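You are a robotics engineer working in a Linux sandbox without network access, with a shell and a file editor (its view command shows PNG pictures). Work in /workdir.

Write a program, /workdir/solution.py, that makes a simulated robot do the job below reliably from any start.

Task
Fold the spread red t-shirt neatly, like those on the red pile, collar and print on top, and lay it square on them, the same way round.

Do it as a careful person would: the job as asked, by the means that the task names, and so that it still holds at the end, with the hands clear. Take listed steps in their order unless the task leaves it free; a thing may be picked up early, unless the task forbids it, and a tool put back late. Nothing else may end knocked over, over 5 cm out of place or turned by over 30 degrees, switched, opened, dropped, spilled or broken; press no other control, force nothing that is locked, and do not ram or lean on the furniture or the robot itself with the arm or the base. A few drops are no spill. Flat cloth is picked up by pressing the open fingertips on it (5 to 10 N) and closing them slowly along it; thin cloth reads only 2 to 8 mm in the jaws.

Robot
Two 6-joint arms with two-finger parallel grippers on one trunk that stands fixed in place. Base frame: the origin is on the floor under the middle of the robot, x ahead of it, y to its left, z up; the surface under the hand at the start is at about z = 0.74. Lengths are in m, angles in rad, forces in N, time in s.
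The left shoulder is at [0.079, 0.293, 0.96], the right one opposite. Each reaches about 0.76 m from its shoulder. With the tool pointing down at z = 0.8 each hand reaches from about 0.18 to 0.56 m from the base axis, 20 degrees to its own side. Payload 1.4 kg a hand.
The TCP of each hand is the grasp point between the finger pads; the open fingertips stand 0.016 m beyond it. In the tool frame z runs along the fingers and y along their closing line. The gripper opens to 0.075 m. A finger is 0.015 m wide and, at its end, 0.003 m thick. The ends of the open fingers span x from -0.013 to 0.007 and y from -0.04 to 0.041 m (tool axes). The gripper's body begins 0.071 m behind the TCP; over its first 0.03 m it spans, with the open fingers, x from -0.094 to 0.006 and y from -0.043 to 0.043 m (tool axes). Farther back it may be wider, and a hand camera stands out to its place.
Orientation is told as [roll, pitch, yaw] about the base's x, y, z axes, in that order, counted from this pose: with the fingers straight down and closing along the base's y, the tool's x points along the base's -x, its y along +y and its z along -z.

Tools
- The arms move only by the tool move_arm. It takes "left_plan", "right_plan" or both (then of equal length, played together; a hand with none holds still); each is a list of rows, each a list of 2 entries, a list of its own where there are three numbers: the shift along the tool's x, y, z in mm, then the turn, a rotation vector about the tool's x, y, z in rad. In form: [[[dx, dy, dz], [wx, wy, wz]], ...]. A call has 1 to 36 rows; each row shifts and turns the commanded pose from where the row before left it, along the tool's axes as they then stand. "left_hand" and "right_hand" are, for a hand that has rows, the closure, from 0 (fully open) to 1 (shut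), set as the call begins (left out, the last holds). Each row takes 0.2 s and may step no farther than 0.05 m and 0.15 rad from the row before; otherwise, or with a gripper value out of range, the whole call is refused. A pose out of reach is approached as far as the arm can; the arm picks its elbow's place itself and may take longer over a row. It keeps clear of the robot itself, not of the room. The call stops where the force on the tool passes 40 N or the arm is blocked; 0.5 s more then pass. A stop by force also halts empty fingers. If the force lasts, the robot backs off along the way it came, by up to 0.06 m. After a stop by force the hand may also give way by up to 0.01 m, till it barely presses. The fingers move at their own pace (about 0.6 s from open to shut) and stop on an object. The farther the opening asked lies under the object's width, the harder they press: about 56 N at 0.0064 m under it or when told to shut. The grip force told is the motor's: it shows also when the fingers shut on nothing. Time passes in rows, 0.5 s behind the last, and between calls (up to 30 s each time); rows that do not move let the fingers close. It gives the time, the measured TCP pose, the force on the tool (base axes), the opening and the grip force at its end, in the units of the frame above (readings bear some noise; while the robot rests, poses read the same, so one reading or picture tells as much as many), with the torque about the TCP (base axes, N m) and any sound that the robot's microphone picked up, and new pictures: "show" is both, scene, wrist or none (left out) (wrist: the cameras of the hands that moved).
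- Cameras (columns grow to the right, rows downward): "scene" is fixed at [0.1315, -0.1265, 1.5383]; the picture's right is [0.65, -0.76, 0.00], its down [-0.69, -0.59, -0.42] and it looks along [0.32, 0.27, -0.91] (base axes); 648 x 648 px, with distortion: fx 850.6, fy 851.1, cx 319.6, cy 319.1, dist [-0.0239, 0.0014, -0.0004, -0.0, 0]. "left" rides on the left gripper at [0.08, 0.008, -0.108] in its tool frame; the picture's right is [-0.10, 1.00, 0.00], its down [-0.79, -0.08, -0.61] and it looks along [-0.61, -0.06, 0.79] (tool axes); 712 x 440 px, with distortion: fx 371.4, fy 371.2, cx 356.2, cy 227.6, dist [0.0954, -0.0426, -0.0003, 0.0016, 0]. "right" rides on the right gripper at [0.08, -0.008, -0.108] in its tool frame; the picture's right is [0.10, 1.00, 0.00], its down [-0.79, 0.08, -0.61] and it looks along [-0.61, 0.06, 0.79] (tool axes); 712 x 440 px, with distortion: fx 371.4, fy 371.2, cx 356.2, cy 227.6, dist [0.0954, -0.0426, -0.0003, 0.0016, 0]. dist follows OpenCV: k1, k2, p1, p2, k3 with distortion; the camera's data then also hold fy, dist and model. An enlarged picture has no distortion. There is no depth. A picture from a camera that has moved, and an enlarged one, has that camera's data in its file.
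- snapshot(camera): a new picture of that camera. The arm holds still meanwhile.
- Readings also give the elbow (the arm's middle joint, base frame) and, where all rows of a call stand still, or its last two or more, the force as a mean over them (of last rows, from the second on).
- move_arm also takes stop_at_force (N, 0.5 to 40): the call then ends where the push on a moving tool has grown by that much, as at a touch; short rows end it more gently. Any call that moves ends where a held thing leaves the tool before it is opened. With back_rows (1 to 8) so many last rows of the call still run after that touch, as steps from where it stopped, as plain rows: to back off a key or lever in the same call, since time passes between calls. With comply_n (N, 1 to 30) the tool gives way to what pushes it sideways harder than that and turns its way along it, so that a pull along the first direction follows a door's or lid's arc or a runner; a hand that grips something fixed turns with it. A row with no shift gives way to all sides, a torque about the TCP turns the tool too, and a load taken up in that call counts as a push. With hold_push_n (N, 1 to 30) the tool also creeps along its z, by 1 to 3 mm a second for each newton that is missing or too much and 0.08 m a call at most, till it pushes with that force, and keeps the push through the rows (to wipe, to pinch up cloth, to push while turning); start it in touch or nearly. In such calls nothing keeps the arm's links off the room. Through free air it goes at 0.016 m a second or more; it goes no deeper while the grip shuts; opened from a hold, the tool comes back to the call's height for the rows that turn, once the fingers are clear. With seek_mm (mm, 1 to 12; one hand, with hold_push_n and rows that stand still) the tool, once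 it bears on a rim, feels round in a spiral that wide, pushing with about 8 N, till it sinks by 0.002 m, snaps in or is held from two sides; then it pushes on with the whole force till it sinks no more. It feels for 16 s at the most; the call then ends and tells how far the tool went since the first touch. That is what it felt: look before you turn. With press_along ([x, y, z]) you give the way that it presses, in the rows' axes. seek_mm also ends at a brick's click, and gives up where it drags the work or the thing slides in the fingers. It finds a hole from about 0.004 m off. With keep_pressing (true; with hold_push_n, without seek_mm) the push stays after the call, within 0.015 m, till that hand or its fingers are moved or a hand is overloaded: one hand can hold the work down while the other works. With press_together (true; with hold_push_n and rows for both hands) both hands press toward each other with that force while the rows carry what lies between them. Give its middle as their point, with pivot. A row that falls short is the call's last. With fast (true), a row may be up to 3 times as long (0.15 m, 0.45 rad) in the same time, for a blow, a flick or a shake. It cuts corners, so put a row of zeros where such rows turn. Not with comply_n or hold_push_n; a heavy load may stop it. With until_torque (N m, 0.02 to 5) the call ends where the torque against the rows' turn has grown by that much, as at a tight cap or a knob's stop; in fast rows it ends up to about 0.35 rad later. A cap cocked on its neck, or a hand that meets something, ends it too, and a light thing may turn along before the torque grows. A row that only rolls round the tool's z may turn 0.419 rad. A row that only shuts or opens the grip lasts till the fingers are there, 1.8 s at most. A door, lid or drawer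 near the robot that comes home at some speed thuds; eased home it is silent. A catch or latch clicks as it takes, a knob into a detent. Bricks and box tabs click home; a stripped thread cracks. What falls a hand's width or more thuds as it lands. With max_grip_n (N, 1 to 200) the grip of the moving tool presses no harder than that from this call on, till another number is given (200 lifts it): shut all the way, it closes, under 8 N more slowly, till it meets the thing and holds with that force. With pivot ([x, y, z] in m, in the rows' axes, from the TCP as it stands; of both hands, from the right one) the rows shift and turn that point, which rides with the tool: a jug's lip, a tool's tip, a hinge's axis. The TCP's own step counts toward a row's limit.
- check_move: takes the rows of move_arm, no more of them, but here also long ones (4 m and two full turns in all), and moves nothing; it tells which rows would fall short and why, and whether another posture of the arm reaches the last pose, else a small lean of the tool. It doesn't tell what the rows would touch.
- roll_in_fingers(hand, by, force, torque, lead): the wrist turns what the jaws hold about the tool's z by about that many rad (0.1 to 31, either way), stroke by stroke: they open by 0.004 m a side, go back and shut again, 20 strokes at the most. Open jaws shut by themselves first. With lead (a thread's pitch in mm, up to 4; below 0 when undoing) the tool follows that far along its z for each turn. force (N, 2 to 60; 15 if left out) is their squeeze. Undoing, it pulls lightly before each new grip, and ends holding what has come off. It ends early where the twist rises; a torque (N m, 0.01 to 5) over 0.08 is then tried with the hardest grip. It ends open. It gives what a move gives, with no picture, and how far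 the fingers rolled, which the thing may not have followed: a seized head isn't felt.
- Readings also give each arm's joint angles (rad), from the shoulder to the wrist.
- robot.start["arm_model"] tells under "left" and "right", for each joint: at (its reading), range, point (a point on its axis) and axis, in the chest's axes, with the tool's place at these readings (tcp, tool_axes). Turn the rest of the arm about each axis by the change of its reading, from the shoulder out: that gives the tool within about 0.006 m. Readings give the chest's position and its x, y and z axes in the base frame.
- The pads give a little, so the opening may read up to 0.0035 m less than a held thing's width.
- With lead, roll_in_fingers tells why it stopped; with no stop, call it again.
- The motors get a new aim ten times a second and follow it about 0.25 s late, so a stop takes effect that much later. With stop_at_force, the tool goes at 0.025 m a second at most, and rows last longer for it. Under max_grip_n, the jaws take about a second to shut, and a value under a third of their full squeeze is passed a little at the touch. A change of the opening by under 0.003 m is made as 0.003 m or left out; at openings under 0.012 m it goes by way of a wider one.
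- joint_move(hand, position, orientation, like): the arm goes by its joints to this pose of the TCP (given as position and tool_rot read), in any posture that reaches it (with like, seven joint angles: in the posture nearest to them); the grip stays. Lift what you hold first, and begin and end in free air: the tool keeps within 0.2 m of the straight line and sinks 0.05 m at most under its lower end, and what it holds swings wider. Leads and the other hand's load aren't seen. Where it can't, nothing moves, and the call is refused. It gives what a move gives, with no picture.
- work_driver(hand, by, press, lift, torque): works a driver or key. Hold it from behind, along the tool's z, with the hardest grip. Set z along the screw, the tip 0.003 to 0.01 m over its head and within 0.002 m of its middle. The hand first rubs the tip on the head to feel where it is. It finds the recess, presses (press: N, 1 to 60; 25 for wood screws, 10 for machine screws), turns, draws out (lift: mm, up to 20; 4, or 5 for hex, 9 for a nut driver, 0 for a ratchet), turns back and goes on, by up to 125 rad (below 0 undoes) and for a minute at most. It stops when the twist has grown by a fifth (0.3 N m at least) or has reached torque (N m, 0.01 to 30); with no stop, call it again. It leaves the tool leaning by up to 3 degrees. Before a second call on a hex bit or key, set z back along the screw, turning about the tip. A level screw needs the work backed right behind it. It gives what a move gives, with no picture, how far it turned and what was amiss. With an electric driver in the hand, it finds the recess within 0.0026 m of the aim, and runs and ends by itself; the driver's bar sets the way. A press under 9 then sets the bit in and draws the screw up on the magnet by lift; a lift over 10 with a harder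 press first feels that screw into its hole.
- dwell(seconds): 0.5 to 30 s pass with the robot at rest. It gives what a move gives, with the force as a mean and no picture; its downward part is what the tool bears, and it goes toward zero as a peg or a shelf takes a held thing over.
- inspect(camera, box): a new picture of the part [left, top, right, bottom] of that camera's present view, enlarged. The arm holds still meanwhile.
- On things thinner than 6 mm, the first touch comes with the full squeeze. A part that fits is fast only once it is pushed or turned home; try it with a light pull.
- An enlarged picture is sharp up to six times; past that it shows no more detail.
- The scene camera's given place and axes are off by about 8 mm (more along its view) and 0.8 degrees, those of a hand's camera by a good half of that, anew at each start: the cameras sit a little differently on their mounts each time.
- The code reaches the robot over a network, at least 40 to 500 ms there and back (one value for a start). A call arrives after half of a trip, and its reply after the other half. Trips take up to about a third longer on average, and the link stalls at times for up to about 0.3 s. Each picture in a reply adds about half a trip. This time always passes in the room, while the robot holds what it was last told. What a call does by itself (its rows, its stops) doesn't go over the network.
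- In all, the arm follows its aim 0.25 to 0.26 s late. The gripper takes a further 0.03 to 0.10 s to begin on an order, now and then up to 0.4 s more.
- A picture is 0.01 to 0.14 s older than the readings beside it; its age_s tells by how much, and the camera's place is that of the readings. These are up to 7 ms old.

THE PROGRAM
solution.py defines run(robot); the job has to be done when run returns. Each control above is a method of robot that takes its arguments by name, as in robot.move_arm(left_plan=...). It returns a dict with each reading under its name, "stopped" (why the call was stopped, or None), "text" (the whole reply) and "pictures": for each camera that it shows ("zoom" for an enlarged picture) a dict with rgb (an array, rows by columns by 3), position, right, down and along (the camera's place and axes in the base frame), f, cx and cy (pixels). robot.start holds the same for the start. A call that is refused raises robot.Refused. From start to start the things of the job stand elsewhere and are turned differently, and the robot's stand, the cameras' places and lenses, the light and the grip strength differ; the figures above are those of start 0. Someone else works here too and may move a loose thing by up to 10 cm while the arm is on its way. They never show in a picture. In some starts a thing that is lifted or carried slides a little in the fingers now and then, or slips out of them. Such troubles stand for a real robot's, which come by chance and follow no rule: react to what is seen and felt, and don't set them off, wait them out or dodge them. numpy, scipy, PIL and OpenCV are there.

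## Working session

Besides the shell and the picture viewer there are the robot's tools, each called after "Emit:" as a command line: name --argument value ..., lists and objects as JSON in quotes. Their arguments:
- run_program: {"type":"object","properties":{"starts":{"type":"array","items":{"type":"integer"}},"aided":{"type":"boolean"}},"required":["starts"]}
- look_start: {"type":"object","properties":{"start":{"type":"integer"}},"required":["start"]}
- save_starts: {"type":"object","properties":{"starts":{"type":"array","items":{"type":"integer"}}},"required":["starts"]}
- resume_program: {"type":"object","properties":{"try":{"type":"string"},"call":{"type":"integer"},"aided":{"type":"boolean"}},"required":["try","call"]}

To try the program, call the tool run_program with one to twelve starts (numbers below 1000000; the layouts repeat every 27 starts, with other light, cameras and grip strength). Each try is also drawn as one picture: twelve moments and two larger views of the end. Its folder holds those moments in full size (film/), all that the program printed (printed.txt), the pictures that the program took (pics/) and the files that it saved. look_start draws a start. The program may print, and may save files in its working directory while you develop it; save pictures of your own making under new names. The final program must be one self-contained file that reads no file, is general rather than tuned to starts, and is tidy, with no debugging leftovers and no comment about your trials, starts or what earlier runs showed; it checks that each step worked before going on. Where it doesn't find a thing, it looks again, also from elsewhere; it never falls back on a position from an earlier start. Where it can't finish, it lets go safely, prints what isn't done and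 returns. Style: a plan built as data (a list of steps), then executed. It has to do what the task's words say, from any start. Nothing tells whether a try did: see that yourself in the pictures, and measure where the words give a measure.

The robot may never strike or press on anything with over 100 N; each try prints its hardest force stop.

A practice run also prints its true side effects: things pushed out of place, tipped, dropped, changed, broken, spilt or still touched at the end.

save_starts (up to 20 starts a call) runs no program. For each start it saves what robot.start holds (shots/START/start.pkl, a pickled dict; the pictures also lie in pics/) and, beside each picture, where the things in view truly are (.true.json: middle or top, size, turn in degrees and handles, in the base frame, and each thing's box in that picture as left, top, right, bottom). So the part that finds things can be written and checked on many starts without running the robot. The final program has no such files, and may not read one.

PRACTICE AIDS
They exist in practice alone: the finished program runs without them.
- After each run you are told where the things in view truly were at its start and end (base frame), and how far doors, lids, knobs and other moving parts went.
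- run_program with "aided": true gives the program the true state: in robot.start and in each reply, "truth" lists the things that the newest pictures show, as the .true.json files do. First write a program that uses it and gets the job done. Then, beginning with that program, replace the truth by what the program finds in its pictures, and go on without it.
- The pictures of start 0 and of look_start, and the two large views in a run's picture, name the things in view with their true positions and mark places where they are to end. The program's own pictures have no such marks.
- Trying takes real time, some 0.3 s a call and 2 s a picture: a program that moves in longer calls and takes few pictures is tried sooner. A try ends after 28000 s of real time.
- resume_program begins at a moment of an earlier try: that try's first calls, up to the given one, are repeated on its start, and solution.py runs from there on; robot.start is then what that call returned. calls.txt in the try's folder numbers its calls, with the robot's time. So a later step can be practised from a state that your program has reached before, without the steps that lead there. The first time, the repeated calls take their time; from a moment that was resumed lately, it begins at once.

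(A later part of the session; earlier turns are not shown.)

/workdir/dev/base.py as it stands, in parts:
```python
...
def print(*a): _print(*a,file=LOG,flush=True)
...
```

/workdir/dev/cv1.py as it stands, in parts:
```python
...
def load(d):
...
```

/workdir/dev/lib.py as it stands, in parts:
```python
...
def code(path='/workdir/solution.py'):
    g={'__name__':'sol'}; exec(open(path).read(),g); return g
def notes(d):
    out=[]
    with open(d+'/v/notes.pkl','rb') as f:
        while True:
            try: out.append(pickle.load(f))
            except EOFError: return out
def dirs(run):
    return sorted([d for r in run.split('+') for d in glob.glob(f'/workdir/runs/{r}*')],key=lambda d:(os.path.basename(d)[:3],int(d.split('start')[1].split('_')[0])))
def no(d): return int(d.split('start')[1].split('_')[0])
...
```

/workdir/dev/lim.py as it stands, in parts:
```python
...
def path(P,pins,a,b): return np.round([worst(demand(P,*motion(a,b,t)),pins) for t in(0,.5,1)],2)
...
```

View /workdir/dev/m.png

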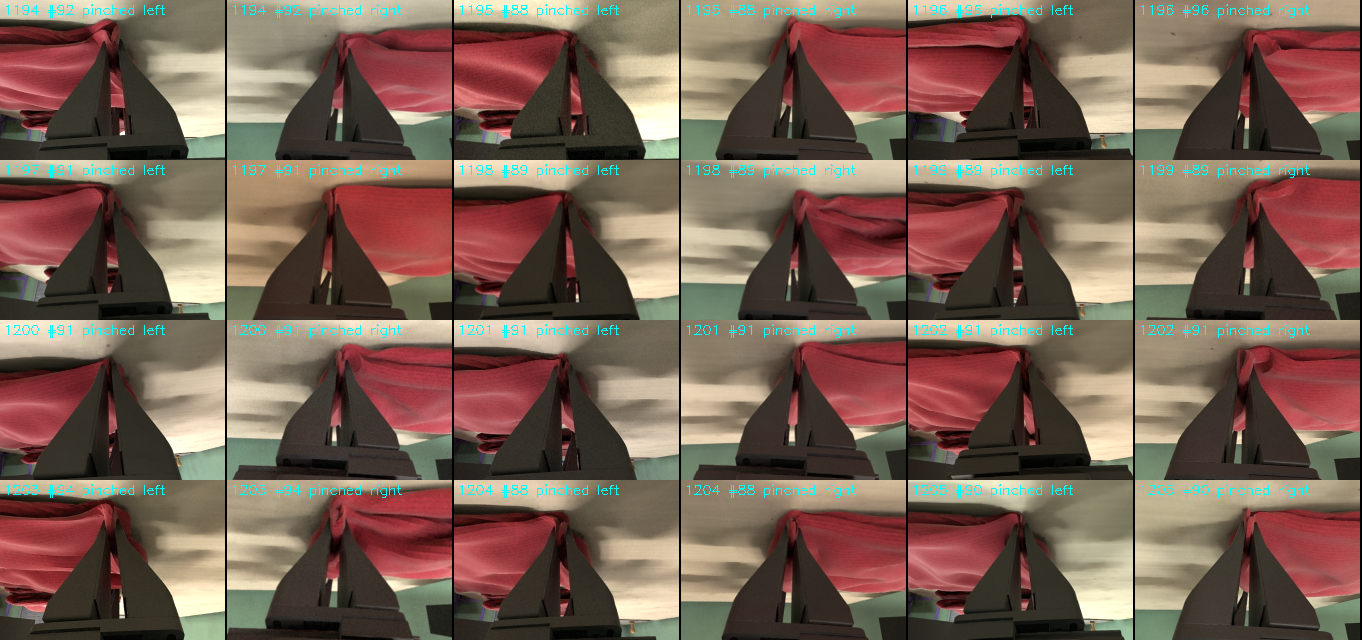

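```bash
cd /workdir && for r in 014 015 016 017 018 019 020 021 022 023 024 025 026 027 028 029 030 031 032 033 034 035; do d=$(ls -d runs/${r}_* | head -1); echo "== $r $(ls -d runs/${r}_* | wc -l) $(grep -h -A3 'def lay_on_pile' $d/solution.py | grep -h 'opening' | head -1 | cut -c1-120)"; grep -h "^variant" runs/${r}_*/log.txt 2>/dev/null | sed 's/<function.*>//' | sort | uniq -c | cut -c1-200; done
```

```text
== 014 3 
== 015 12 
      6 variant {'slow': 0, 'drop': 0.002, 'op': 0.04, 'out': 0.013, 'push': 6, 'lift': 0.05, 'side_op': 0.06, 'sh_l': 0.083, 'sh_stride': 0.025, 'gain': 0.004, 'top': 0.97}
      6 variant {'slow': 1, 'drop': 0.002, 'op': 0.04, 'out': 0.013, 'push': 6, 'lift': 0.05, 'side_op': 0.06, 'sh_l': 0.083, 'sh_stride': 0.025, 'gain': 0.004, 'top': 0.97}
== 016 12 
      1 variant {'slow': 0, 'drop': 0.002, 'op': 0.04, 'out': 0.013, 'push': 6, 'lift': 0.05, 'side_op': 0.06, 'sh_l': 0.018, 'sh_stride': 0.025, 'top': 0.97, 'dc': 0.012, 'slant': 1.0, 'lead': 0, 'ov
      1 variant {'slow': 0, 'drop': 0.002, 'op': 0.04, 'out': 0.013, 'push': 6, 'lift': 0.05, 'side_op': 0.06, 'sh_l': 0.018, 'sh_stride': 0.025, 'top': 0.97, 'dc': 0.02, 'slant': 0.3, 'lead': 0, 'ove
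      1 variant {'slow': 0, 'drop': 0.002, 'op': 0.04, 'out': 0.013, 'push': 6, 'lift': 0.05, 'side_op': 0.06, 'sh_l': 0.018, 'sh_stride': 0.025, 'top': 0.97, 'dc': 0.02, 'slant': 0.3, 'lead': 0, 'ove
      1 variant {'slow': 0, 'drop': 0.002, 'op': 0.04, 'out': 0.013, 'push': 6, 'lift': 0.05, 'side_op': 0.06, 'sh_l': 0.018, 'sh_stride': 0.025, 'top': 0.97, 'dc': 0.02, 'slant': 1.0, 'lead': 0, 'ove
      1 variant {'slow': 0, 'drop': 0.002, 'op': 0.04, 'out': 0.013, 'push': 6, 'lift': 0.05, 'side_op': 0.06, 'sh_l': 0.018, 'sh_stride': 0.025, 'top': 0.97, 'dc': 0.02, 'slant': 1.0, 'lead': 0, 'ove
      1 variant {'slow': 0, 'drop': 0.002, 'op': 0.04, 'out': 0.013, 'push': 6, 'lift': 0.05, 'side_op': 0.06, 'sh_l': 0.018, 'sh_stride': 0.025, 'top': 0.97, 'dc': 0.02, 'slant': 1.0, 'lead': 0, 'ove
      1 variant {'slow': 0, 'drop': 0.002, 'op': 0.04, 'out': 0.013, 'push': 6, 'lift': 0.05, 'side_op': 0.06, 'sh_l': 0.018, 'sh_stride': 0.025, 'top': 0.97, 'dc': 0.02, 'slant': 1.0, 'lead': 0, 'ove
      1 variant {'slow': 0, 'drop': 0.002, 'op': 0.04, 'out': 0.013, 'push': 6, 'lift': 0.05, 'side_op': 0.06, 'sh_l': 0.018, 'sh_stride': 0.025, 'top': 0.97, 'dc': 0.02, 'slant': 1.0, 'lead': 0, 'ove
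      1 variant {'slow': 0, 'drop': 0.002, 'op': 0.04, 'out': 0.013, 'push': 6, 'lift': 0.05, 'side_op': 0.06, 'sh_l': 0.018, 'sh_stride': 0.025, 'top': 0.97, 'dc': 0.02, 'slant': 1.0, 'lead': 0, 'ove
      1 variant {'slow': 0, 'drop': 0.002, 'op': 0.04, 'out': 0.013, 'push': 6, 'lift': 0.05, 'side_op': 0.06, 'sh_l': 0.018, 'sh_stride': 0.025, 'top': 0.97, 'dc': 0.02, 'slant': 1.0, 'lead': 0.6, 'o
      1 variant {'slow': 0, 'drop': 0.002, 'op': 0.04, 'out': 0.013, 'push': 6, 'lift': 0.05, 'side_op': 0.06, 'sh_l': 0.018, 'sh_stride': 0.025, 'top': 0.97, 'dc': 0.025, 'slant': -0.53, 'lead': 0, '
      1 variant {'slow': 0, 'drop': 0.002, 'op': 0.04, 'out': 0.013, 'push': 6, 'lift': 0.05, 'side_op': 0.06, 'sh_l': 0.018, 'sh_stride': 0.025, 'top': 0.97, 'dc': 0.034, 'slant': 1.0, 'lead': 0, 'ov
== 017 2 
      1 variant {'drop': 0.002, 'op': 0.035, 'out': 0.013, 'push': 6, 'slant': -0.53, 'dc': 0.02, 'arc': 0.75, 'line': 0.122, 'want': 0.104, 'wipe': 0.02, 'along': 0, 'hem_op': 0.04, 'hem_in': 0.02, '
      1 variant {'drop': 0.002, 'op': 0.035, 'out': 0.013, 'push': 6, 'slant': -0.53, 'dc': 0.02, 'arc': 0.75, 'line': 0.122, 'want': 0.104, 'wipe': 0.02, 'along': 1, 'hem_op': 0.04, 'hem_in': 0.02, '
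== 018 12 
      1 variant {'drop': 0.002, 'op': 0.03, 'out': 0.013, 'push': 6, 'slant': -0.53, 'dc': 0.012, 'arc': 0.75, 'line': 0.122, 'want': 0.104, 'wipe': 0.02, 'along': 1, 'hem_op': 0.032, 'hem_in': 0.02, 
      1 variant {'drop': 0.002, 'op': 0.03, 'out': 0.013, 'push': 6, 'slant': -0.53, 'dc': 0.012, 'arc': 0.75, 'line': 0.122, 'want': 0.104, 'wipe': 0.02, 'along': 1, 'hem_op': 0.04, 'hem_in': 0.02, '
      1 variant {'drop': 0.002, 'op': 0.03, 'out': 0.013, 'push': 6, 'slant': 0, 'dc': 0.008, 'arc': 0.75, 'line': 0.122, 'want': 0.104, 'wipe': 0.02, 'along': 1, 'hem_op': 0.032, 'hem_in': 0.02, 'top
      1 variant {'drop': 0.002, 'op': 0.035, 'out': 0.013, 'push': 6, 'slant': -0.53, 'dc': 0.02, 'arc': 0.6, 'line': 0.122, 'want': 0.104, 'wipe': 0.02, 'along': 1, 'hem_op': 0.04, 'hem_in': 0.02, 't
      1 variant {'drop': 0.002, 'op': 0.035, 'out': 0.013, 'push': 6, 'slant': -0.53, 'dc': 0.02, 'arc': 0.75, 'line': 0.122, 'want': 0.104, 'wipe': 0.012, 'along': 1, 'hem_op': 0.04, 'hem_in': 0.02, 
      1 variant {'drop': 0.002, 'op': 0.035, 'out': 0.013, 'push': 6, 'slant': -0.53, 'dc': 0.02, 'arc': 0.75, 'line': 0.122, 'want': 0.104, 'wipe': 0.02, 'along': 1, 'hem_op': 0.04, 'hem_in': 0.02, '
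      1 variant {'drop': 0.002, 'op': 0.035, 'out': 0.013, 'push': 6, 'slant': -0.53, 'dc': 0.02, 'arc': 0.75, 'line': 0.122, 'want': 0.104, 'wipe': 0.02, 'along': 1, 'hem_op': 0.04, 'hem_in': 0.02, '
      1 variant {'drop': 0.002, 'op': 0.035, 'out': 0.013, 'push': 6, 'slant': -0.53, 'dc': 0.02, 'arc': 0.75, 'line': 0.122, 'want': 0.104, 'wipe': 0.02, 'along': 1, 'hem_op': 0.04, 'hem_in': 0.02, '
      1 variant {'drop': 0.002, 'op': 0.035, 'out': 0.013, 'push': 6, 'slant': -0.53, 'dc': 0.02, 'arc': 0.9, 'line': 0.122, 'want': 0.104, 'wipe': 0.02, 'along': 1, 'hem_op': 0.04, 'hem_in': 0.02, 't
      1 variant {'drop': 0.002, 'op': 0.035, 'out': 0.013, 'push': 6, 'slant': -0.53, 'dc': 0.03, 'arc': 0.75, 'line': 0.122, 'want': 0.104, 'wipe': 0.02, 'along': 1, 'hem_op': 0.04, 'hem_in': 0.02, '
      1 variant {'drop': 0.002, 'op': 0.035, 'out': 0.013, 'push': 6, 'slant': -0.53, 'dc': 0.03, 'arc': 0.75, 'line': 0.122, 'want': 0.104, 'wipe': 0.03, 'along': 1, 'hem_op': 0.04, 'hem_in': 0.02, '
      1 variant {'drop': 0.002, 'op': 0.035, 'out': 0.013, 'push': 6, 'slant': 0, 'dc': 0.008, 'arc': 0.75, 'line': 0.122, 'want': 0.104, 'wipe': 0.02, 'along': 1, 'hem_op': 0.04, 'hem_in': 0.012, 'to
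== 019 2 
      2 variant {'pass': 0.08, 'drop': 0.002, 'op': 0.036, 'out': 0.013, 'push': 6, 'slant': -0.53, 'hslant': 0.0, 'dc': 0.02, 'arc': 0.75, 'line': 0.122, 'want': 0.104, 'want2': 0.102, 'wipe': 0.02, 
== 020 1 
      1 variant {'pass': 0.08, 'drop': 0.002, 'op': 0.036, 'out': 0.013, 'push': 6, 'slant': -0.53, 'hslant': 0.0, 'dc': 0.02, 'arc': 0.75, 'line': 0.122, 'want': 0.104, 'want2': 0.102, 'wipe': 0.02, 
== 021 9 
      1 variant {'pass': 0.08, 'drop': 0.002, 'op': 0.036, 'out': 0.013, 'push': 6, 'slant': -0.53, 'hslant': 0.0, 'dc': 0.02, 'arc': 0.75, 'line': 0.122, 'want': 0.104, 'want2': 0.102, 'wipe': 0.02, 
      1 variant {'pass': 0.08, 'drop': 0.002, 'op': 0.036, 'out': 0.013, 'push': 6, 'slant': -0.53, 'hslant': 0.0, 'dc': 0.02, 'arc': 0.75, 'line': 0.122, 'want': 0.104, 'want2': 0.102, 'wipe': 0.02, 
      1 variant {'pass': 0.08, 'drop': 0.002, 'op': 0.036, 'out': 0.013, 'push': 6, 'slant': -0.53, 'hslant': 0.0, 'dc': 0.02, 'arc': 0.75, 'line': 0.122, 'want': 0.104, 'want2': 0.102, 'wipe': 0.02, 
      1 variant {'pass': 0.08, 'drop': 0.002, 'op': 0.036, 'out': 0.013, 'push': 6, 'slant': -0.53, 'hslant': 0.0, 'dc': 0.02, 'arc': 0.75, 'line': 0.122, 'want': 0.104, 'want2': 0.102, 'wipe': 0.02, 
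      1 variant {'pass': 0.08, 'drop': 0.002, 'op': 0.036, 'out': 0.013, 'push': 6, 'slant': -0.53, 'hslant': 0.0, 'dc': 0.02, 'arc': 0.75, 'line': 0.122, 'want': 0.104, 'want2': 0.102, 'wipe': 0.02, 
      1 variant {'pass': 0.08, 'drop': 0.002, 'op': 0.036, 'out': 0.013, 'push': 6, 'slant': -0.53, 'hslant': 0.0, 'dc': 0.02, 'arc': 0.75, 'line': 0.122, 'want': 0.104, 'want2': 0.102, 'wipe': 0.02, 
      1 variant {'pass': 0.08, 'drop': 0.002, 'op': 0.036, 'out': 0.013, 'push': 6, 'slant': -0.53, 'hslant': 0.0, 'dc': 0.02, 'arc': 0.75, 'line': 0.122, 'want': 0.104, 'want2': 0.102, 'wipe': 0.02, 
      1 variant {'pass': 0.08, 'drop': 0.002, 'op': 0.036, 'out': 0.013, 'push': 6, 'slant': -0.53, 'hslant': 0.0, 'dc': 0.02, 'arc': 0.75, 'line': 0.122, 'want': 0.104, 'want2': 0.102, 'wipe': 0.02, 
      1 variant {'pass': 0.08, 'drop': 0.002, 'op': 0.036, 'out': 0.013, 'push': 6, 'slant': -0.53, 'hslant': 0.0, 'dc': 0.02, 'arc': 0.75, 'line': 0.122, 'want': 0.104, 'want2': 0.102, 'wipe': 0.02, 
== 022 12 
      4 variant {'pass': 0.08, 'drop': 0.002, 'op': 0.036, 'out': 0.013, 'push': 6, 'slant': -0.53, 'hslant': -0.4, 'dc': 0.03, 'arc': 0.75, 'line': 0.122, 'want': 0.104, 'want2': 0.102, 'wipe': 0.02,
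      4 variant {'pass': 0.08, 'drop': 0.002, 'op': 0.036, 'out': 0.013, 'push': 6, 'slant': -0.53, 'hslant': 0.0, 'dc': 0.02, 'arc': 0.75, 'line': 0.122, 'want': 0.104, 'want2': 0.102, 'wipe': 0.02, 
      4 variant {'pass': 0.08, 'drop': 0.002, 'op': 0.036, 'out': 0.013, 'push': 6, 'slant': -0.53, 'hslant': 0.0, 'dc': 0.03, 'arc': 0.75, 'line': 0.122, 'want': 0.104, 'want2': 0.102, 'wipe': 0.02, 
== 023 12 
      4 variant {'pass': 0.08, 'wrise': 0.004, 'bias': 0.0, 'hbias': 0.0, 'cz': 0.772, 'hz': 0.762, 'rgap': 0.02, 'taut': 0.004, 'drop': 0.002, 'op': 0.036, 'out': 0.013, 'push': 6, 'slant': -0.53, 'h
      4 variant {'pass': 0.08, 'wrise': 0.004, 'bias': 0.012, 'hbias': 0.0, 'cz': 0.772, 'hz': 0.762, 'rgap': 0.02, 'taut': 0.008, 'drop': 0.002, 'op': 0.036, 'out': 0.013, 'push': 6, 'slant': -0.53, 
      4 variant {'pass': 0.08, 'wrise': 0.004, 'bias': 0.025, 'hbias': 0.0, 'cz': 0.772, 'hz': 0.762, 'rgap': 0.02, 'taut': 0.0, 'drop': 0.002, 'op': 0.036, 'out': 0.013, 'push': 6, 'slant': -0.53, 'h
== 024 12 
      4 variant {'pass': 0.08, 'wrise': 0.004, 'bias': 0.012, 'hbias': 0.0, 'cz': 0.772, 'hz': 0.762, 'rgap': 0.02, 'taut': 0.008, 'cr_taut': 0.005, 'drop': 0.002, 'op': 0.036, 'out': 0.013, 'push': 6
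      4 variant {'pass': 0.08, 'wrise': 0.004, 'bias': 0.012, 'hbias': 0.0, 'cz': 0.772, 'hz': 0.762, 'rgap': 0.02, 'taut': 0.011, 'cr_taut': 0.005, 'drop': 0.002, 'op': 0.036, 'out': 0.013, 'push': 6
      4 variant {'pass': 0.08, 'wrise': 0.004, 'bias': 0.016, 'hbias': 0.0, 'cz': 0.772, 'hz': 0.762, 'rgap': 0.02, 'taut': 0.008, 'cr_taut': 0.0, 'drop': 0.002, 'op': 0.036, 'out': 0.013, 'push': 6, 
== 025 12 
      4 variant {'pass': 0.08, 'rock': (-0.003, 0.007), 'hem_bias': -0.0008, 'cr_bias': -0.002, 'follow': 0.0, 'pdrag': 4, 'carc': 0.85, 'wrise': 0.004, 'bias': 0.014, 'hbias': 0.0, 'cz': 0.772, 'hz':
      4 variant {'pass': 0.08, 'rock': (-0.003, 0.007), 'hem_bias': 0.0, 'cr_bias': -0.001, 'follow': 0.0, 'pdrag': 4, 'carc': 0.75, 'wrise': 0.004, 'bias': 0.014, 'hbias': 0.0, 'cz': 0.772, 'hz': 0.7
      4 variant {'pass': 0.08, 'rock': (-0.003, 0.007), 'hem_bias': 0.0008, 'cr_bias': 0.0, 'follow': 0.0, 'pdrag': 4, 'carc': 0.92, 'wrise': 0.004, 'bias': 0.014, 'hbias': 0.0, 'cz': 0.772, 'hz': 0.7
== 026 12 
      1 variant {'pass': 0.08, 'contact': 0, 'rock': (-0.003, 0.007), 'hem_bias': 0.0, 'cr_bias': -0.001, 'follow': 0.0, 'pdrag': 4, 'carc': 0.75, 'wrise': 0.004, 'bias': 0.014, 'hbias': 0.0, 'cz': 0.
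      1 variant {'pass': 0.08, 'contact': 0, 'rock': (-0.003, 0.007), 'hem_bias': 0.0, 'cr_bias': -0.001, 'follow': 0.0, 'pdrag': 4, 'carc': 0.75, 'wrise': 0.004, 'bias': 0.014, 'hbias': 0.0, 'cz': 0.
      1 variant {'pass': 0.08, 'contact': 0, 'rock': (-0.003, 0.007), 'hem_bias': 0.0, 'cr_bias': -0.001, 'follow': 0.0, 'pdrag': 4, 'carc': 0.75, 'wrise': 0.004, 'bias': 0.014, 'hbias': 0.0, 'cz': 0.
      1 variant {'pass': 0.08, 'contact': 0, 'rock': (-0.003, 0.007), 'hem_bias': 0.0, 'cr_bias': -0.001, 'follow': 0.0, 'pdrag': 4, 'carc': 0.75, 'wrise': 0.004, 'bias': 0.014, 'hbias': 0.0, 'cz': 0.
      1 variant {'pass': 0.08, 'contact': 0, 'rock': (-0.003, 0.007), 'hem_bias': 0.0, 'cr_bias': -0.001, 'follow': 0.0, 'pdrag': 4, 'carc': 0.75, 'wrise': 0.004, 'bias': 0.014, 'hbias': 0.0, 'cz': 0.
      1 variant {'pass': 0.08, 'contact': 0, 'rock': (-0.003, 0.007), 'hem_bias': 0.0, 'cr_bias': -0.001, 'follow': 0.0, 'pdrag': 4, 'carc': 0.75, 'wrise': 0.004, 'bias': 0.014, 'hbias': 0.0, 'cz': 0.
      1 variant {'pass': 0.08, 'contact': 1, 'rock': (-0.003, 0.007), 'hem_bias': 0.0, 'cr_bias': -0.001, 'follow': 0.0, 'pdrag': 4, 'carc': 0.75, 'wrise': 0.004, 'bias': 0.014, 'hbias': 0.0, 'cz': 0.
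      1 variant {'pass': 0.08, 'contact': 1, 'rock': (-0.003, 0.007), 'hem_bias': 0.0, 'cr_bias': -0.001, 'follow': 0.0, 'pdrag': 4, 'carc': 0.75, 'wrise': 0.004, 'bias': 0.014, 'hbias': 0.0, 'cz': 0.
      1 variant {'pass': 0.08, 'contact': 1, 'rock': (-0.003, 0.007), 'hem_bias': 0.0, 'cr_bias': -0.001, 'follow': 0.0, 'pdrag': 4, 'carc': 0.75, 'wrise': 0.004, 'bias': 0.014, 'hbias': 0.0, 'cz': 0.
      1 variant {'pass': 0.08, 'contact': 1, 'rock': (-0.003, 0.007), 'hem_bias': 0.0, 'cr_bias': -0.001, 'follow': 0.0, 'pdrag': 4, 'carc': 0.75, 'wrise': 0.004, 'bias': 0.014, 'hbias': 0.0, 'cz': 0.
      1 variant {'pass': 0.08, 'contact': 1, 'rock': (-0.003, 0.007), 'hem_bias': 0.0, 'cr_bias': -0.001, 'follow': 0.0, 'pdrag': 4, 'carc': 0.75, 'wrise': 0.004, 'bias': 0.014, 'hbias': 0.0, 'cz': 0.
      1 variant {'pass': 0.08, 'contact': 1, 'rock': (-0.003, 0.007), 'hem_bias': 0.0, 'cr_bias': -0.001, 'follow': 0.0, 'pdrag': 4, 'carc': 0.75, 'wrise': 0.004, 'bias': 0.014, 'hbias': 0.0, 'cz': 0.
== 027 12 
      1 variant {'pass': 0.08, 'cr_follow': 0.0, 'fast': False, 'lead': 1.0, 'rock': (-0.003, 0.007), 'hem_bias': 0.0, 'cr_bias': -0.001, 'follow': 0.0, 'pdrag': 4, 'carc': 0.92, 'wrise': 0.004, 'bias
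      1 variant {'pass': 0.08, 'cr_follow': 0.0, 'fast': False, 'lead': 1.0, 'rock': (-0.003, 0.007), 'hem_bias': 0.0, 'cr_bias': -0.001, 'follow': 0.0, 'pdrag': 4, 'carc': 0.92, 'wrise': 0.004, 'bias
      1 variant {'pass': 0.08, 'cr_follow': 0.0, 'fast': False, 'lead': 1.0, 'rock': (-0.003, 0.007), 'hem_bias': 0.0, 'cr_bias': -0.001, 'follow': 0.0, 'pdrag': 4, 'carc': 0.92, 'wrise': 0.004, 'bias
      1 variant {'pass': 0.08, 'cr_follow': 0.0, 'fast': False, 'lead': 1.0, 'rock': (-0.003, 0.007), 'hem_bias': 0.0, 'cr_bias': -0.001, 'follow': 0.0, 'pdrag': 4, 'carc': 0.92, 'wrise': 0.004, 'bias
      1 variant {'pass': 0.08, 'cr_follow': 0.0, 'fast': False, 'lead': 1.0, 'rock': (-0.003, 0.007), 'hem_bias': 0.0, 'cr_bias': -0.001, 'follow': 0.0, 'pdrag': 4, 'carc': 0.92, 'wrise': 0.004, 'bias
      1 variant {'pass': 0.08, 'cr_follow': 0.0, 'fast': False, 'lead': 1.0, 'rock': (-0.003, 0.007), 'hem_bias': 0.0, 'cr_bias': -0.001, 'follow': 0.0, 'pdrag': 4, 'carc': 0.92, 'wrise': 0.004, 'bias
      1 variant {'pass': 0.08, 'cr_follow': 0.0, 'fast': False, 'lead': 1.0, 'rock': (-0.003, 0.007), 'hem_bias': 0.0, 'cr_bias': -0.001, 'follow': 0.0, 'pdrag': 4, 'carc': 1.0, 'wrise': 0.004, 'bias'
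      1 variant {'pass': 0.08, 'cr_follow': 0.0, 'fast': False, 'lead': 1.0, 'rock': (-0.003, 0.007), 'hem_bias': 0.0, 'cr_bias': -0.001, 'follow': 0.0, 'pdrag': 4, 'carc': 1.0, 'wrise': 0.004, 'bias'
      1 variant {'pass': 0.08, 'cr_follow': 0.0, 'fast': False, 'lead': 1.0, 'rock': (-0.003, 0.007), 'hem_bias': 0.0, 'cr_bias': -0.001, 'follow': 0.0, 'pdrag': 4, 'carc': 1.0, 'wrise': 0.004, 'bias'
      1 variant {'pass': 0.08, 'cr_follow': 1.0, 'fast': True, 'lead': 1.0, 'rock': (-0.003, 0.007), 'hem_bias': 0.0, 'cr_bias': -0.001, 'follow': 0.0, 'pdrag': 4, 'carc': 0.92, 'wrise': 0.004, 'bias'
      1 variant {'pass': 0.08, 'cr_follow': 1.0, 'fast': True, 'lead': 1.0, 'rock': (-0.003, 0.007), 'hem_bias': 0.0, 'cr_bias': -0.001, 'follow': 0.0, 'pdrag': 4, 'carc': 0.92, 'wrise': 0.004, 'bias'
      1 variant {'pass': 0.08, 'cr_follow': 1.0, 'fast': True, 'lead': 1.0, 'rock': (-0.003, 0.007), 'hem_bias': 0.0, 'cr_bias': -0.001, 'follow': 0.0, 'pdrag': 4, 'carc': 1.0, 'wrise': 0.004, 'bias':
== 028 12 
      1 variant {'pass': 0.08, 'cr_follow': 1.0, 'fast': True, 'lead': 1.0, 'hlead': 1.0, 'splay': 0.0, 'cr_splay': 0.0, 'cr_out': 0.016, 'back': 0.03, 'rock': (-0.003, 0.007), 'hem_bias': 0.0, 'cr_bi
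      1 variant {'pass': 0.08, 'cr_follow': 1.0, 'fast': True, 'lead': 1.0, 'hlead': 1.0, 'splay': 0.0, 'cr_splay': 0.0, 'cr_out': 0.016, 'back': 0.03, 'rock': (-0.003, 0.007), 'hem_bias': 0.0, 'cr_bi
      1 variant {'pass': 0.08, 'cr_follow': 1.0, 'fast': True, 'lead': 1.0, 'hlead': 1.0, 'splay': 0.0, 'cr_splay': 0.0, 'cr_out': 0.016, 'back': 0.03, 'rock': (-0.003, 0.007), 'hem_bias': 0.0, 'cr_bi
      1 variant {'pass': 0.08, 'cr_follow': 1.0, 'fast': True, 'lead': 1.0, 'hlead': 1.0, 'splay': 0.0, 'cr_splay': 0.0, 'cr_out': 0.016, 'back': 0.03, 'rock': (-0.003, 0.007), 'hem_bias': 0.0, 'cr_bi
      1 variant {'pass': 0.08, 'cr_follow': 1.0, 'fast': True, 'lead': 1.0, 'hlead': 1.0, 'splay': 0.0, 'cr_splay': 0.0, 'cr_out': 0.016, 'back': 0.03, 'rock': (-0.003, 0.007), 'hem_bias': 0.0, 'cr_bi
      1 variant {'pass': 0.08, 'cr_follow': 1.0, 'fast': True, 'lead': 1.0, 'hlead': 1.0, 'splay': 0.0, 'cr_splay': 0.0, 'cr_out': 0.016, 'back': 0.03, 'rock': (-0.003, 0.007), 'hem_bias': 0.0, 'cr_bi
      1 variant {'pass': 0.08, 'cr_follow': 1.0, 'fast': True, 'lead': 1.0, 'hlead': 1.0, 'splay': 0.0, 'cr_splay': 0.0, 'cr_out': 0.016, 'back': 0.03, 'rock': (-0.003, 0.007), 'hem_bias': 0.0, 'cr_bi
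      1 variant {'pass': 0.08, 'cr_follow': 1.0, 'fast': True, 'lead': 1.0, 'hlead': 1.0, 'splay': 0.0, 'cr_splay': 0.0, 'cr_out': 0.016, 'back': 0.03, 'rock': (-0.003, 0.007), 'hem_bias': 0.0, 'cr_bi
      1 variant {'pass': 0.08, 'cr_follow': 1.0, 'fast': True, 'lead': 1.0, 'hlead': 1.0, 'splay': 0.0, 'cr_splay': 0.0, 'cr_out': 0.016, 'back': 0.03, 'rock': (-0.003, 0.007), 'hem_bias': 0.0, 'cr_bi
      1 variant {'pass': 0.08, 'cr_follow': 1.0, 'fast': True, 'lead': 1.0, 'hlead': 1.0, 'splay': 0.12, 'cr_splay': 0.12, 'cr_out': 0.016, 'back': 0.03, 'rock': (-0.003, 0.007), 'hem_bias': 0.0, 'cr_
      1 variant {'pass': 0.08, 'cr_follow': 1.0, 'fast': True, 'lead': 1.0, 'hlead': 1.0, 'splay': 0.12, 'cr_splay': 0.12, 'cr_out': 0.016, 'back': 0.03, 'rock': (-0.003, 0.007), 'hem_bias': 0.0, 'cr_
      1 variant {'pass': 0.08, 'cr_follow': 1.0, 'fast': True, 'lead': 1.0, 'hlead': 1.0, 'splay': 0.12, 'cr_splay': 0.12, 'cr_out': 0.016, 'back': 0.03, 'rock': (-0.003, 0.007), 'hem_bias': 0.0, 'cr_
== 029 12 
      1 variant {'pass': 0.08, 'cr_follow': 1.0, 'fast': True, 'lead': 1.0, 'hlead': 1.0, 'splay': 0.0, 'cr_splay': 0.0, 'cr_out': 0.016, 'back': 0.03, 'rock': (-0.003, 0.007), 'hem_bias': 0.0, 'cr_bi
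      1 variant {'pass': 0.08, 'cr_follow': 1.0, 'fast': True, 'lead': 1.0, 'hlead': 1.0, 'splay': 0.0, 'cr_splay': 0.0, 'cr_out': 0.016, 'back': 0.03, 'rock': (-0.003, 0.007), 'hem_bias': 0.0, 'cr_bi
      1 variant {'pass': 0.08, 'cr_follow': 1.0, 'fast': True, 'lead': 1.0, 'hlead': 1.0, 'splay': 0.0, 'cr_splay': 0.0, 'cr_out': 0.016, 'back': 0.03, 'rock': (-0.003, 0.007), 'hem_bias': 0.0, 'cr_bi
      1 variant {'pass': 0.08, 'cr_follow': 1.0, 'fast': True, 'lead': 1.0, 'hlead': 1.0, 'splay': 0.0, 'cr_splay': 0.0, 'cr_out': 0.016, 'back': 0.03, 'rock': (-0.003, 0.007), 'hem_bias': 0.0, 'cr_bi
      1 variant {'pass': 0.08, 'cr_follow': 1.0, 'fast': True, 'lead': 1.0, 'hlead': 1.0, 'splay': 0.0, 'cr_splay': 0.0, 'cr_out': 0.016, 'back': 0.03, 'rock': (-0.003, 0.007), 'hem_bias': 0.0, 'cr_bi
      1 variant {'pass': 0.08, 'cr_follow': 1.0, 'fast': True, 'lead': 1.0, 'hlead': 1.0, 'splay': 0.0, 'cr_splay': 0.0, 'cr_out': 0.016, 'back': 0.03, 'rock': (-0.003, 0.007), 'hem_bias': 0.0, 'cr_bi
      1 variant {'pass': 0.08, 'cr_follow': 1.0, 'fast': True, 'lead': 1.0, 'hlead': 1.0, 'splay': 0.0, 'cr_splay': 0.0, 'cr_out': 0.016, 'back': 0.03, 'rock': (-0.003, 0.007), 'hem_bias': 0.0, 'cr_bi
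      1 variant {'pass': 0.08, 'cr_follow': 1.0, 'fast': True, 'lead': 1.0, 'hlead': 1.0, 'splay': 0.0, 'cr_splay': 0.0, 'cr_out': 0.016, 'back': 0.03, 'rock': (-0.003, 0.007), 'hem_bias': 0.0, 'cr_bi
      1 variant {'pass': 0.08, 'cr_follow': 1.0, 'fast': True, 'lead': 1.0, 'hlead': 1.0, 'splay': 0.0, 'cr_splay': 0.0, 'cr_out': 0.016, 'back': 0.03, 'rock': (-0.003, 0.007), 'hem_bias': 0.0, 'cr_bi
      1 variant {'pass': 0.08, 'cr_follow': 1.0, 'fast': True, 'lead': 1.0, 'hlead': 1.0, 'splay': 0.0, 'cr_splay': 0.0, 'cr_out': 0.016, 'back': 0.03, 'rock': (-0.003, 0.007), 'hem_bias': 0.0, 'cr_bi
      1 variant {'pass': 0.08, 'cr_follow': 1.0, 'fast': True, 'lead': 1.0, 'hlead': 1.0, 'splay': 0.0, 'cr_splay': 0.0, 'cr_out': 0.016, 'back': 0.03, 'rock': (-0.003, 0.007), 'hem_bias': 0.0, 'cr_bi
      1 variant {'pass': 0.08, 'cr_follow': 1.0, 'fast': True, 'lead': 1.0, 'hlead': 1.0, 'splay': 0.0, 'cr_splay': 0.0, 'cr_out': 0.016, 'back': 0.03, 'rock': (-0.003, 0.007), 'hem_bias': 0.0, 'cr_bi
== 030 12         body, opening, outside = self.body, 0.05, 0.016
      4 variant {'CREASE_TAUT': 0.003}
      4 variant {'CREASE_TAUT': 0.006}
      4 variant {'CREASE_TAUT': 0.009}
== 031 12         body, opening, outside = self.body, 0.05, 0.016
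     12 variant {'plan': }
== 032 12         body, opening, outside = self.body, 0.05, 0.016
     12 variant {}
== 033 12         body, opening, outside = self.body, 0.05, 0.016
      1 variant {'HEM_TAUT': 0.011, 'CUFF': Flap(point=(0.3595, 0.269), slant=-0.53, line=0.116, pull=0.005, arc=0.115, wipe=0.03), 'CREASE_TAUT': 0.006}
      1 variant {'HEM_TAUT': 0.011, 'CUFF': Flap(point=(0.3595, 0.269), slant=-0.53, line=0.116, pull=0.005, arc=0.115, wipe=0.03), 'CREASE_TAUT': 0.01}
      1 variant {'HEM_TAUT': 0.011, 'CUFF': Flap(point=(0.3595, 0.269), slant=-0.53, line=0.116, pull=0.012, arc=0.115, wipe=0.03), 'CREASE_TAUT': 0.006}
      1 variant {'HEM_TAUT': 0.011, 'CUFF': Flap(point=(0.3595, 0.269), slant=-0.53, line=0.116, pull=0.012, arc=0.115, wipe=0.03), 'CREASE_TAUT': 0.01}
      1 variant {'HEM_TAUT': 0.014, 'CUFF': Flap(point=(0.3595, 0.269), slant=-0.53, line=0.116, pull=0.005, arc=0.115, wipe=0.03), 'CREASE_TAUT': 0.006}
      1 variant {'HEM_TAUT': 0.014, 'CUFF': Flap(point=(0.3595, 0.269), slant=-0.53, line=0.116, pull=0.005, arc=0.115, wipe=0.03), 'CREASE_TAUT': 0.01}
      1 variant {'HEM_TAUT': 0.014, 'CUFF': Flap(point=(0.3595, 0.269), slant=-0.53, line=0.116, pull=0.012, arc=0.115, wipe=0.03), 'CREASE_TAUT': 0.006}
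      1 variant {'HEM_TAUT': 0.014, 'CUFF': Flap(point=(0.3595, 0.269), slant=-0.53, line=0.116, pull=0.012, arc=0.115, wipe=0.03), 'CREASE_TAUT': 0.01}
      1 variant {'HEM_TAUT': 0.017, 'CUFF': Flap(point=(0.3595, 0.269), slant=-0.53, line=0.116, pull=0.005, arc=0.115, wipe=0.03), 'CREASE_TAUT': 0.006}
      1 variant {'HEM_TAUT': 0.017, 'CUFF': Flap(point=(0.3595, 0.269), slant=-0.53, line=0.116, pull=0.005, arc=0.115, wipe=0.03), 'CREASE_TAUT': 0.01}
      1 variant {'HEM_TAUT': 0.017, 'CUFF': Flap(point=(0.3595, 0.269), slant=-0.53, line=0.116, pull=0.012, arc=0.115, wipe=0.03), 'CREASE_TAUT': 0.006}
      1 variant {'HEM_TAUT': 0.017, 'CUFF': Flap(point=(0.3595, 0.269), slant=-0.53, line=0.116, pull=0.012, arc=0.115, wipe=0.03), 'CREASE_TAUT': 0.01}
== 034 12         body, opening, outside = self.body, 0.05, 0.016
      2 variant {'CUFF': Flap(point=(0.3595, 0.269), slant=-0.53, line=0.116, pull=0.012, arc=0.09, wipe=0.03, bow=0.0), 'FILM': True, 'plan': }
      2 variant {'CUFF': Flap(point=(0.3595, 0.269), slant=-0.53, line=0.116, pull=0.012, arc=0.09, wipe=0.03, bow=0.022), 'FILM': True, 'plan': }
      2 variant {'CUFF': Flap(point=(0.3595, 0.269), slant=-0.53, line=0.116, pull=0.012, arc=0.1, wipe=0.03, bow=-0.015), 'FILM': True, 'plan': }
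      2 variant {'CUFF': Flap(point=(0.3595, 0.269), slant=-0.53, line=0.116, pull=0.012, arc=0.115, wipe=0.03, bow=0.0), 'FILM': True, 'plan': }
      2 variant {'CUFF': Flap(point=(0.3595, 0.269), slant=-0.53, line=0.116, pull=0.026, arc=0.1, wipe=0.03, bow=0.0), 'FILM': True, 'plan': }
      2 variant {'CUFF': Flap(point=(0.3595, 0.269), slant=-0.53, line=0.122, pull=0.02, arc=0.09, wipe=0.04, bow=0.0), 'FILM': True, 'plan': }
== 035 12         body, opening, outside = self.body, 0.05, 0.016
      2 variant {'CUFF': Flap(point=(0.3595, 0.269), slant=-0.53, line=0.108, pull=0.012, arc=0.115, wipe=0.015, bow=0.01), 'plan': }
      2 variant {'CUFF': Flap(point=(0.3595, 0.269), slant=-0.53, line=0.11, pull=0.012, arc=0.125, wipe=0.02, bow=0.0), 'plan': }
      2 variant {'CUFF': Flap(point=(0.3595, 0.269), slant=-0.53, line=0.11, pull=0.012, arc=0.125, wipe=0.02, bow=0.012), 'plan': }
      2 variant {'CUFF': Flap(point=(0.3595, 0.269), slant=-0.53, line=0.112, pull=0.012, arc=0.135, wipe=0.02, bow=0.012), 'plan': }
      2 variant {'CUFF': Flap(point=(0.3595, 0.269), slant=-0.53, line=0.116, pull=0.012, arc=0.125, wipe=0.03, bow=0.01), 'plan': }
      2 variant {'CUFF': Flap(point=(0.3595, 0.269), slant=-0.53, line=0.116, pull=0.012, arc=0.135, wipe=0.03, bow=0.0), 'plan': }
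```

```bash
cd /workdir && grep -o -H -E "'cr_op': [0-9.]+|'cr_out': [0-9.]+" runs/0[12]*/log.txt | sed -E 's#runs/([0-9]+)_[^:]*:#\1 #' | sort | uniq -c | tr '\n' ';'; cd dev; cat > sc.py <<'EOF'
import sys,re
from lib import *
R=[]
for d in dirs(sys.argv[1]):
    if not os.path.exists(d+'/v/notes.pkl'): continue
    g=code(d+'/solution.py'); cur=''; got={}
    for nt in notes(d):
        if nt['what'].startswith('==='): cur=nt['what']
        elif 'lay the' in cur: got[nt['what']]=nt
    if 'draped' not in got or not got['laid']['truth']: continue
    calls=[]
    with open(d+'/v/calls.pkl','rb') as f:
        while True:
            try: calls.append(pickle.load(f))
            except EOFError: break
    def sc(w):
        t=got[w]['truth']['small red t-shirt']; c=np.array(t['own_corners']); return (t['neck'][1]-(c[0,1]+c[1,1])/2)*1000
    r=calls[got['nearly']['n']-1][1] if 'nearly' in got else calls[got['draped']['n']-1][1]
    r0=calls[got['pinched']['n']-1][1]
    t=got['laid']['truth']['small red t-shirt']; p=[v for k,v in got['laid']['truth'].items() if 'folded' in k][0]
    R.append([no(d),r0['left_finger_gap']*1000,r0['right_finger_gap']*1000,r['left_finger_gap']*1000,r['right_finger_gap']*1000,sc('pinched'),sc('laid')-sc('pinched'),(t['neck'][1]-p['centre'][1])*1000,(t['neck'][0]-p['centre'][0])*1000])
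R=np.array(R); np.set_printoptions(precision=1,suppress=True,linewidth=200,threshold=9999)
R=R[np.argsort(R[:,3:5].min(1))]; print(R)
EOF
OMP_NUM_THREADS=1 python3 sc.py 030+032+036+037+038
```

```text
      2 017 'cr_op': 0.045;      2 018 'cr_op': 0.035;      9 018 'cr_op': 0.045;      1 018 'cr_op': 0.055;      2 019 'cr_op': 0.045;      1 020 'cr_op': 0.045;      9 021 'cr_op': 0.045;     12 022 'cr_op': 0.045;     12 023 'cr_op': 0.045;     12 024 'cr_op': 0.045;     12 025 'cr_op': 0.045;     12 026 'cr_op': 0.045;      3 027 'cr_op': 0.034;      6 027 'cr_op': 0.045;      3 027 'cr_op': 0.058;      9 028 'cr_op': 0.05;      3 028 'cr_op': 0.056;     12 028 'cr_out': 0.016;     12 029 'cr_op': 0.05;     12 029 'cr_out': 0.016;[[1186.     2.     5.2    1.8    5.    12.   -28.5  -21.   114. ]
 [1108.     2.5    4.6    2.3    4.4    8.   -26.5   -5.   104. ]
 [1132.     7.6    2.7    7.6    2.4    3.   -41.5  -13.   104. ]
 [1187.     2.5    5.5    2.5    5.3   22.   -70.   -30.   127. ]
 [1109.     8.     3.4    8.     3.    17.    -4.5  -25.   101. ]
 [1098.     6.4    3.5    6.2    3.4  -17.5   14.5   23.   108. ]
 [1170.     5.2    3.4    4.4    3.4   -7.   -40.   -16.    97. ]
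 [1198.     3.8    5.5    3.5    5.5    3.   -38.5  -23.   107. ]
 [1192.     4.2    5.1    3.6    4.8    0.    -8.5   12.   114. ]
 [1185.     4.4    5.5    3.7    5.5   16.    -7.     6.   109. ]
 [1189.     4.     5.9    3.7    5.9  -14.5  -15.5  -30.   114. ]
 [1188.     3.9    6.8    3.7    6.6   -4.5    9.5    3.   114. ]
 [1124.     6.7    4.     6.5    3.7  -23.5   38.    -9.    95. ]
 [1107.     5.8    4.1    5.6    3.9    3.    -9.    -3.   102. ]
 [1102.     6.8    3.9    6.6    3.9  -10.     4.5   19.    97. ]
 [1099.     7.2    4.     6.8    4.   -29.    43.    18.   102. ]
 [1181.     5.     4.2    4.6    4.     2.5  -23.     4.   106. ]
 [1103.     7.4    4.3    6.5    4.1   31.   -17.   -13.   124. ]
 [1105.     7.7    4.1    7.4    4.1  -12.5   18.    10.    99. ]
 [1104.     4.4    5.7    4.2    5.5   14.5    9.    21.   111. ]
 [1126.     6.5    4.3    6.2    4.2   24.   -12.    22.    94. ]
 [1200.     4.7    5.5    4.2    5.5    0.   -28.5  -19.   106. ]
 [1180.     4.4    6.2    4.2    6.    -5.5   -3.    -2.   108. ]
 [1179.     6.1    4.3    5.8    4.3  -10.5  -15.   -16.   100. ]
 [1106.     5.     4.3    4.7    4.3   15.   -15.5    3.   112. ]
 [1172.     4.6    4.8    4.3    4.6    1.5  -14.    -8.   113. ]
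 [1130.     6.9    4.6    6.5    4.6   -3.5   22.     0.   103. ]
 [1100.     5.6    4.6    5.3    4.6   23.   -15.5   18.   107. ]
 [1197.     6.8    4.7    6.5    4.6    6.    -4.    14.    97. ]
 [1131.     5.3    4.6    4.9    4.6    0.5   -2.5    3.   104. ]
 [1173.     6.2    4.7    5.9    4.7   -4.5   16.    -2.   112. ]
 [1128.     5.8    4.8    5.4    4.8    2.     1.    14.    99. ]
 [1174.     5.     7.4    4.8    7.2  -10.5    2.     5.   117. ]
 [1176.     7.4    4.8    7.     4.8   12.   -35.   -10.    95. ]
 [1183.     5.3    5.5    4.9    5.3    8.   -27.5   -9.   115. ]
 [1171.     5.3    5.     5.     4.9   -2.     8.5    9.   100. ]
 [1190.     6.6    5.3    6.3    4.9   -0.5   -9.     0.   117. ]
 [1204.     7.1    5.     6.7    5.    -0.5   -2.5    1.   113. ]
 [1193.     6.5    5.3    6.3    5.    -2.   -10.     5.   106. ]
 [1178.     5.3    5.3    5.3    5.   -24.     7.   -13.   108. ]
 [1182.     5.2    6.1    5.     5.    -4.   -23.5   -8.   110. ]
 [1201.     7.3    5.     7.     5.    -9.5   -4.     5.   106. ]
 [1205.     5.4    5.1    5.1    5.1    2.5    3.5  -13.   104. ]
 [1195.     5.4    5.8    5.1    5.4    4.     2.    22.    97. ]
 [1196.     5.8    5.4    5.4    5.1   -1.   -13.5   -4.   110. ]
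 [1127.     6.3    5.6    5.2    5.2    4.   -10.5    0.   105. ]
 [1129.     5.5    6.5    5.2    6.2   -8.   -11.    -8.   107. ]
 [1175.     5.2    6.8    5.2    6.5    3.5    1.     5.   110. ]
 [1203.     5.3    7.6    5.3    7.2   -2.   -13.5   -9.   108. ]
 [1133.     5.7    5.4    5.4    5.4  -12.    17.5  -11.   112. ]
 [1202.     5.5    7.     5.5    6.6    0.5   -5.     5.   100. ]
 [1184.     6.7    5.9    6.3    5.7    8.    29.5   21.   106. ]
 [1123.     6.3    6.6    6.3    5.9  -23.5    6.5  -13.   101. ]
 [1199.     6.3    6.3    6.     6.     7.     1.5    9.   110. ]
 [1125.     7.9    6.5    7.6    6.1  -12.    10.5    3.   100. ]
 [1194.     8.1    6.5    7.3    6.2   -0.5  -12.5   -5.   116. ]
 [1177.     6.5    6.3    6.3    6.3   18.    16.5   28.   100. ]
 [1122.     6.8    7.6    6.4    6.8   10.     0.     1.   110. ]
 [1101.     8.4    6.5    8.     6.5  -14.5   12.    -4.   101. ]
 [1191.     8.5    7.1    7.8    7.1   -2.5  -12.5    0.   112. ]]
```

```bash
cd /workdir/dev && for d in ../runs/027* ../runs/028* ../runs/029*; do echo -n "$(basename $d) $(grep -o -E "'cr_op': [0-9.]+|'cr_follow': [0-9.]+|'cr_splay': [0-9.]+" $d/log.txt | tr '\n' ' ') "; awk '/^===/{on=($0~/lay the/)} on&&/left(_hand)?=1/{print}' $d/log.txt | grep -o -E " g[0-9.]+" | tr '\n' ' '; grep "truth end" $d/log.txt | grep -o -E "'top_z': [0-9.]+" | tr '\n' ' '; echo; done
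```

```text
027_start1062 'cr_follow': 0.0 'cr_op': 0.045   g0.0054  g0.0054 'top_z': 0.813 
027_start1063 'cr_follow': 0.0 'cr_op': 0.034   g0.0  g0.0029  g0.0  g0.0 
027_start1064 'cr_follow': 0.0 'cr_op': 0.058   g0.0073  g0.0075 'top_z': 0.816 
027_start1065 'cr_follow': 1.0 'cr_op': 0.045   g0.0066  g0.005 'top_z': 0.817 
027_start1066 'cr_follow': 0.0 'cr_op': 0.045  
027_start1067 'cr_follow': 0.0 'cr_op': 0.034   g0.0  g0.0043  g0.0  g0.0016 'top_z': 0.82 
027_start1068 'cr_follow': 0.0 'cr_op': 0.058  
027_start1069 'cr_follow': 1.0 'cr_op': 0.045   g0.0051  g0.0035 'top_z': 0.822 
027_start1070 'cr_follow': 0.0 'cr_op': 0.045   g0.005  g0.0 
027_start1071 'cr_follow': 0.0 'cr_op': 0.034   g0.003  g0.0 'top_z': 0.813 
027_start1072 'cr_follow': 0.0 'cr_op': 0.058   g0.0076  g0.0053 'top_z': 0.813 
027_start1073 'cr_follow': 1.0 'cr_op': 0.045   g0.0048  g0.0044 'top_z': 0.817 
028_start1074 'cr_follow': 1.0 'cr_splay': 0.0 'cr_op': 0.05   g0.0075  g0.0054 'top_z': 0.821 
028_start1075 'cr_follow': 1.0 'cr_splay': 0.12 'cr_op': 0.05   g0.0059  g0.0043 'top_z': 0.82 
028_start1076 'cr_follow': 1.0 'cr_splay': 0.0 'cr_op': 0.056   g0.0087  g0.0051 'top_z': 0.816 
028_start1077 'cr_follow': 1.0 'cr_splay': 0.0 'cr_op': 0.05   g0.0037  g0.0053 'top_z': 0.814 
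028_start1078 'cr_follow': 1.0 'cr_splay': 0.0 'cr_op': 0.05   g0.0089  g0.0059 'top_z': 0.82 
028_start1079 'cr_follow': 1.0 'cr_splay': 0.12 'cr_op': 0.05   g0.0044  g0.0056 'top_z': 0.821 
028_start1080 'cr_follow': 1.0 'cr_splay': 0.0 'cr_op': 0.056   g0.0067  g0.0048 'top_z': 0.825 
028_start1081 'cr_follow': 1.0 'cr_splay': 0.0 'cr_op': 0.05   g0.0045  g0.0063 'top_z': 0.818 
028_start1082 'cr_follow': 1.0 'cr_splay': 0.0 'cr_op': 0.05   g0.0062  g0.0038 'top_z': 0.814 
028_start1083 'cr_follow': 1.0 'cr_splay': 0.12 'cr_op': 0.05   g0.004  g0.0055 'top_z': 0.818 
028_start1084 'cr_follow': 1.0 'cr_splay': 0.0 'cr_op': 0.056   g0.007  g0.0062 'top_z': 0.818 
028_start1085 'cr_follow': 1.0 'cr_splay': 0.0 'cr_op': 0.05   g0.0053  g0.0057 'top_z': 0.814 
029_start1086 'cr_follow': 1.0 'cr_splay': 0.0 'cr_op': 0.05  
029_start1087 'cr_follow': 1.0 'cr_splay': 0.0 'cr_op': 0.05  
029_start1088 'cr_follow': 1.0 'cr_splay': 0.0 'cr_op': 0.05  
029_start1089 'cr_follow': 1.0 'cr_splay': 0.0 'cr_op': 0.05  
029_start1090 'cr_follow': 1.0 'cr_splay': 0.0 'cr_op': 0.05  
029_start1091 'cr_follow': 1.0 'cr_splay': 0.0 'cr_op': 0.05  
029_start1092 'cr_follow': 1.0 'cr_splay': 0.0 'cr_op': 0.05  
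029_start1093 'cr_follow': 1.0 'cr_splay': 0.0 'cr_op': 0.05  
029_start1094 'cr_follow': 1.0 'cr_splay': 0.0 'cr_op': 0.05  
029_start1095 'cr_follow': 1.0 'cr_splay': 0.0 'cr_op': 0.05  
029_start1096 'cr_follow': 1.0 'cr_splay': 0.0 'cr_op': 0.05  
029_start1097 'cr_follow': 1.0 'cr_splay': 0.0 'cr_op': 0.05  
```

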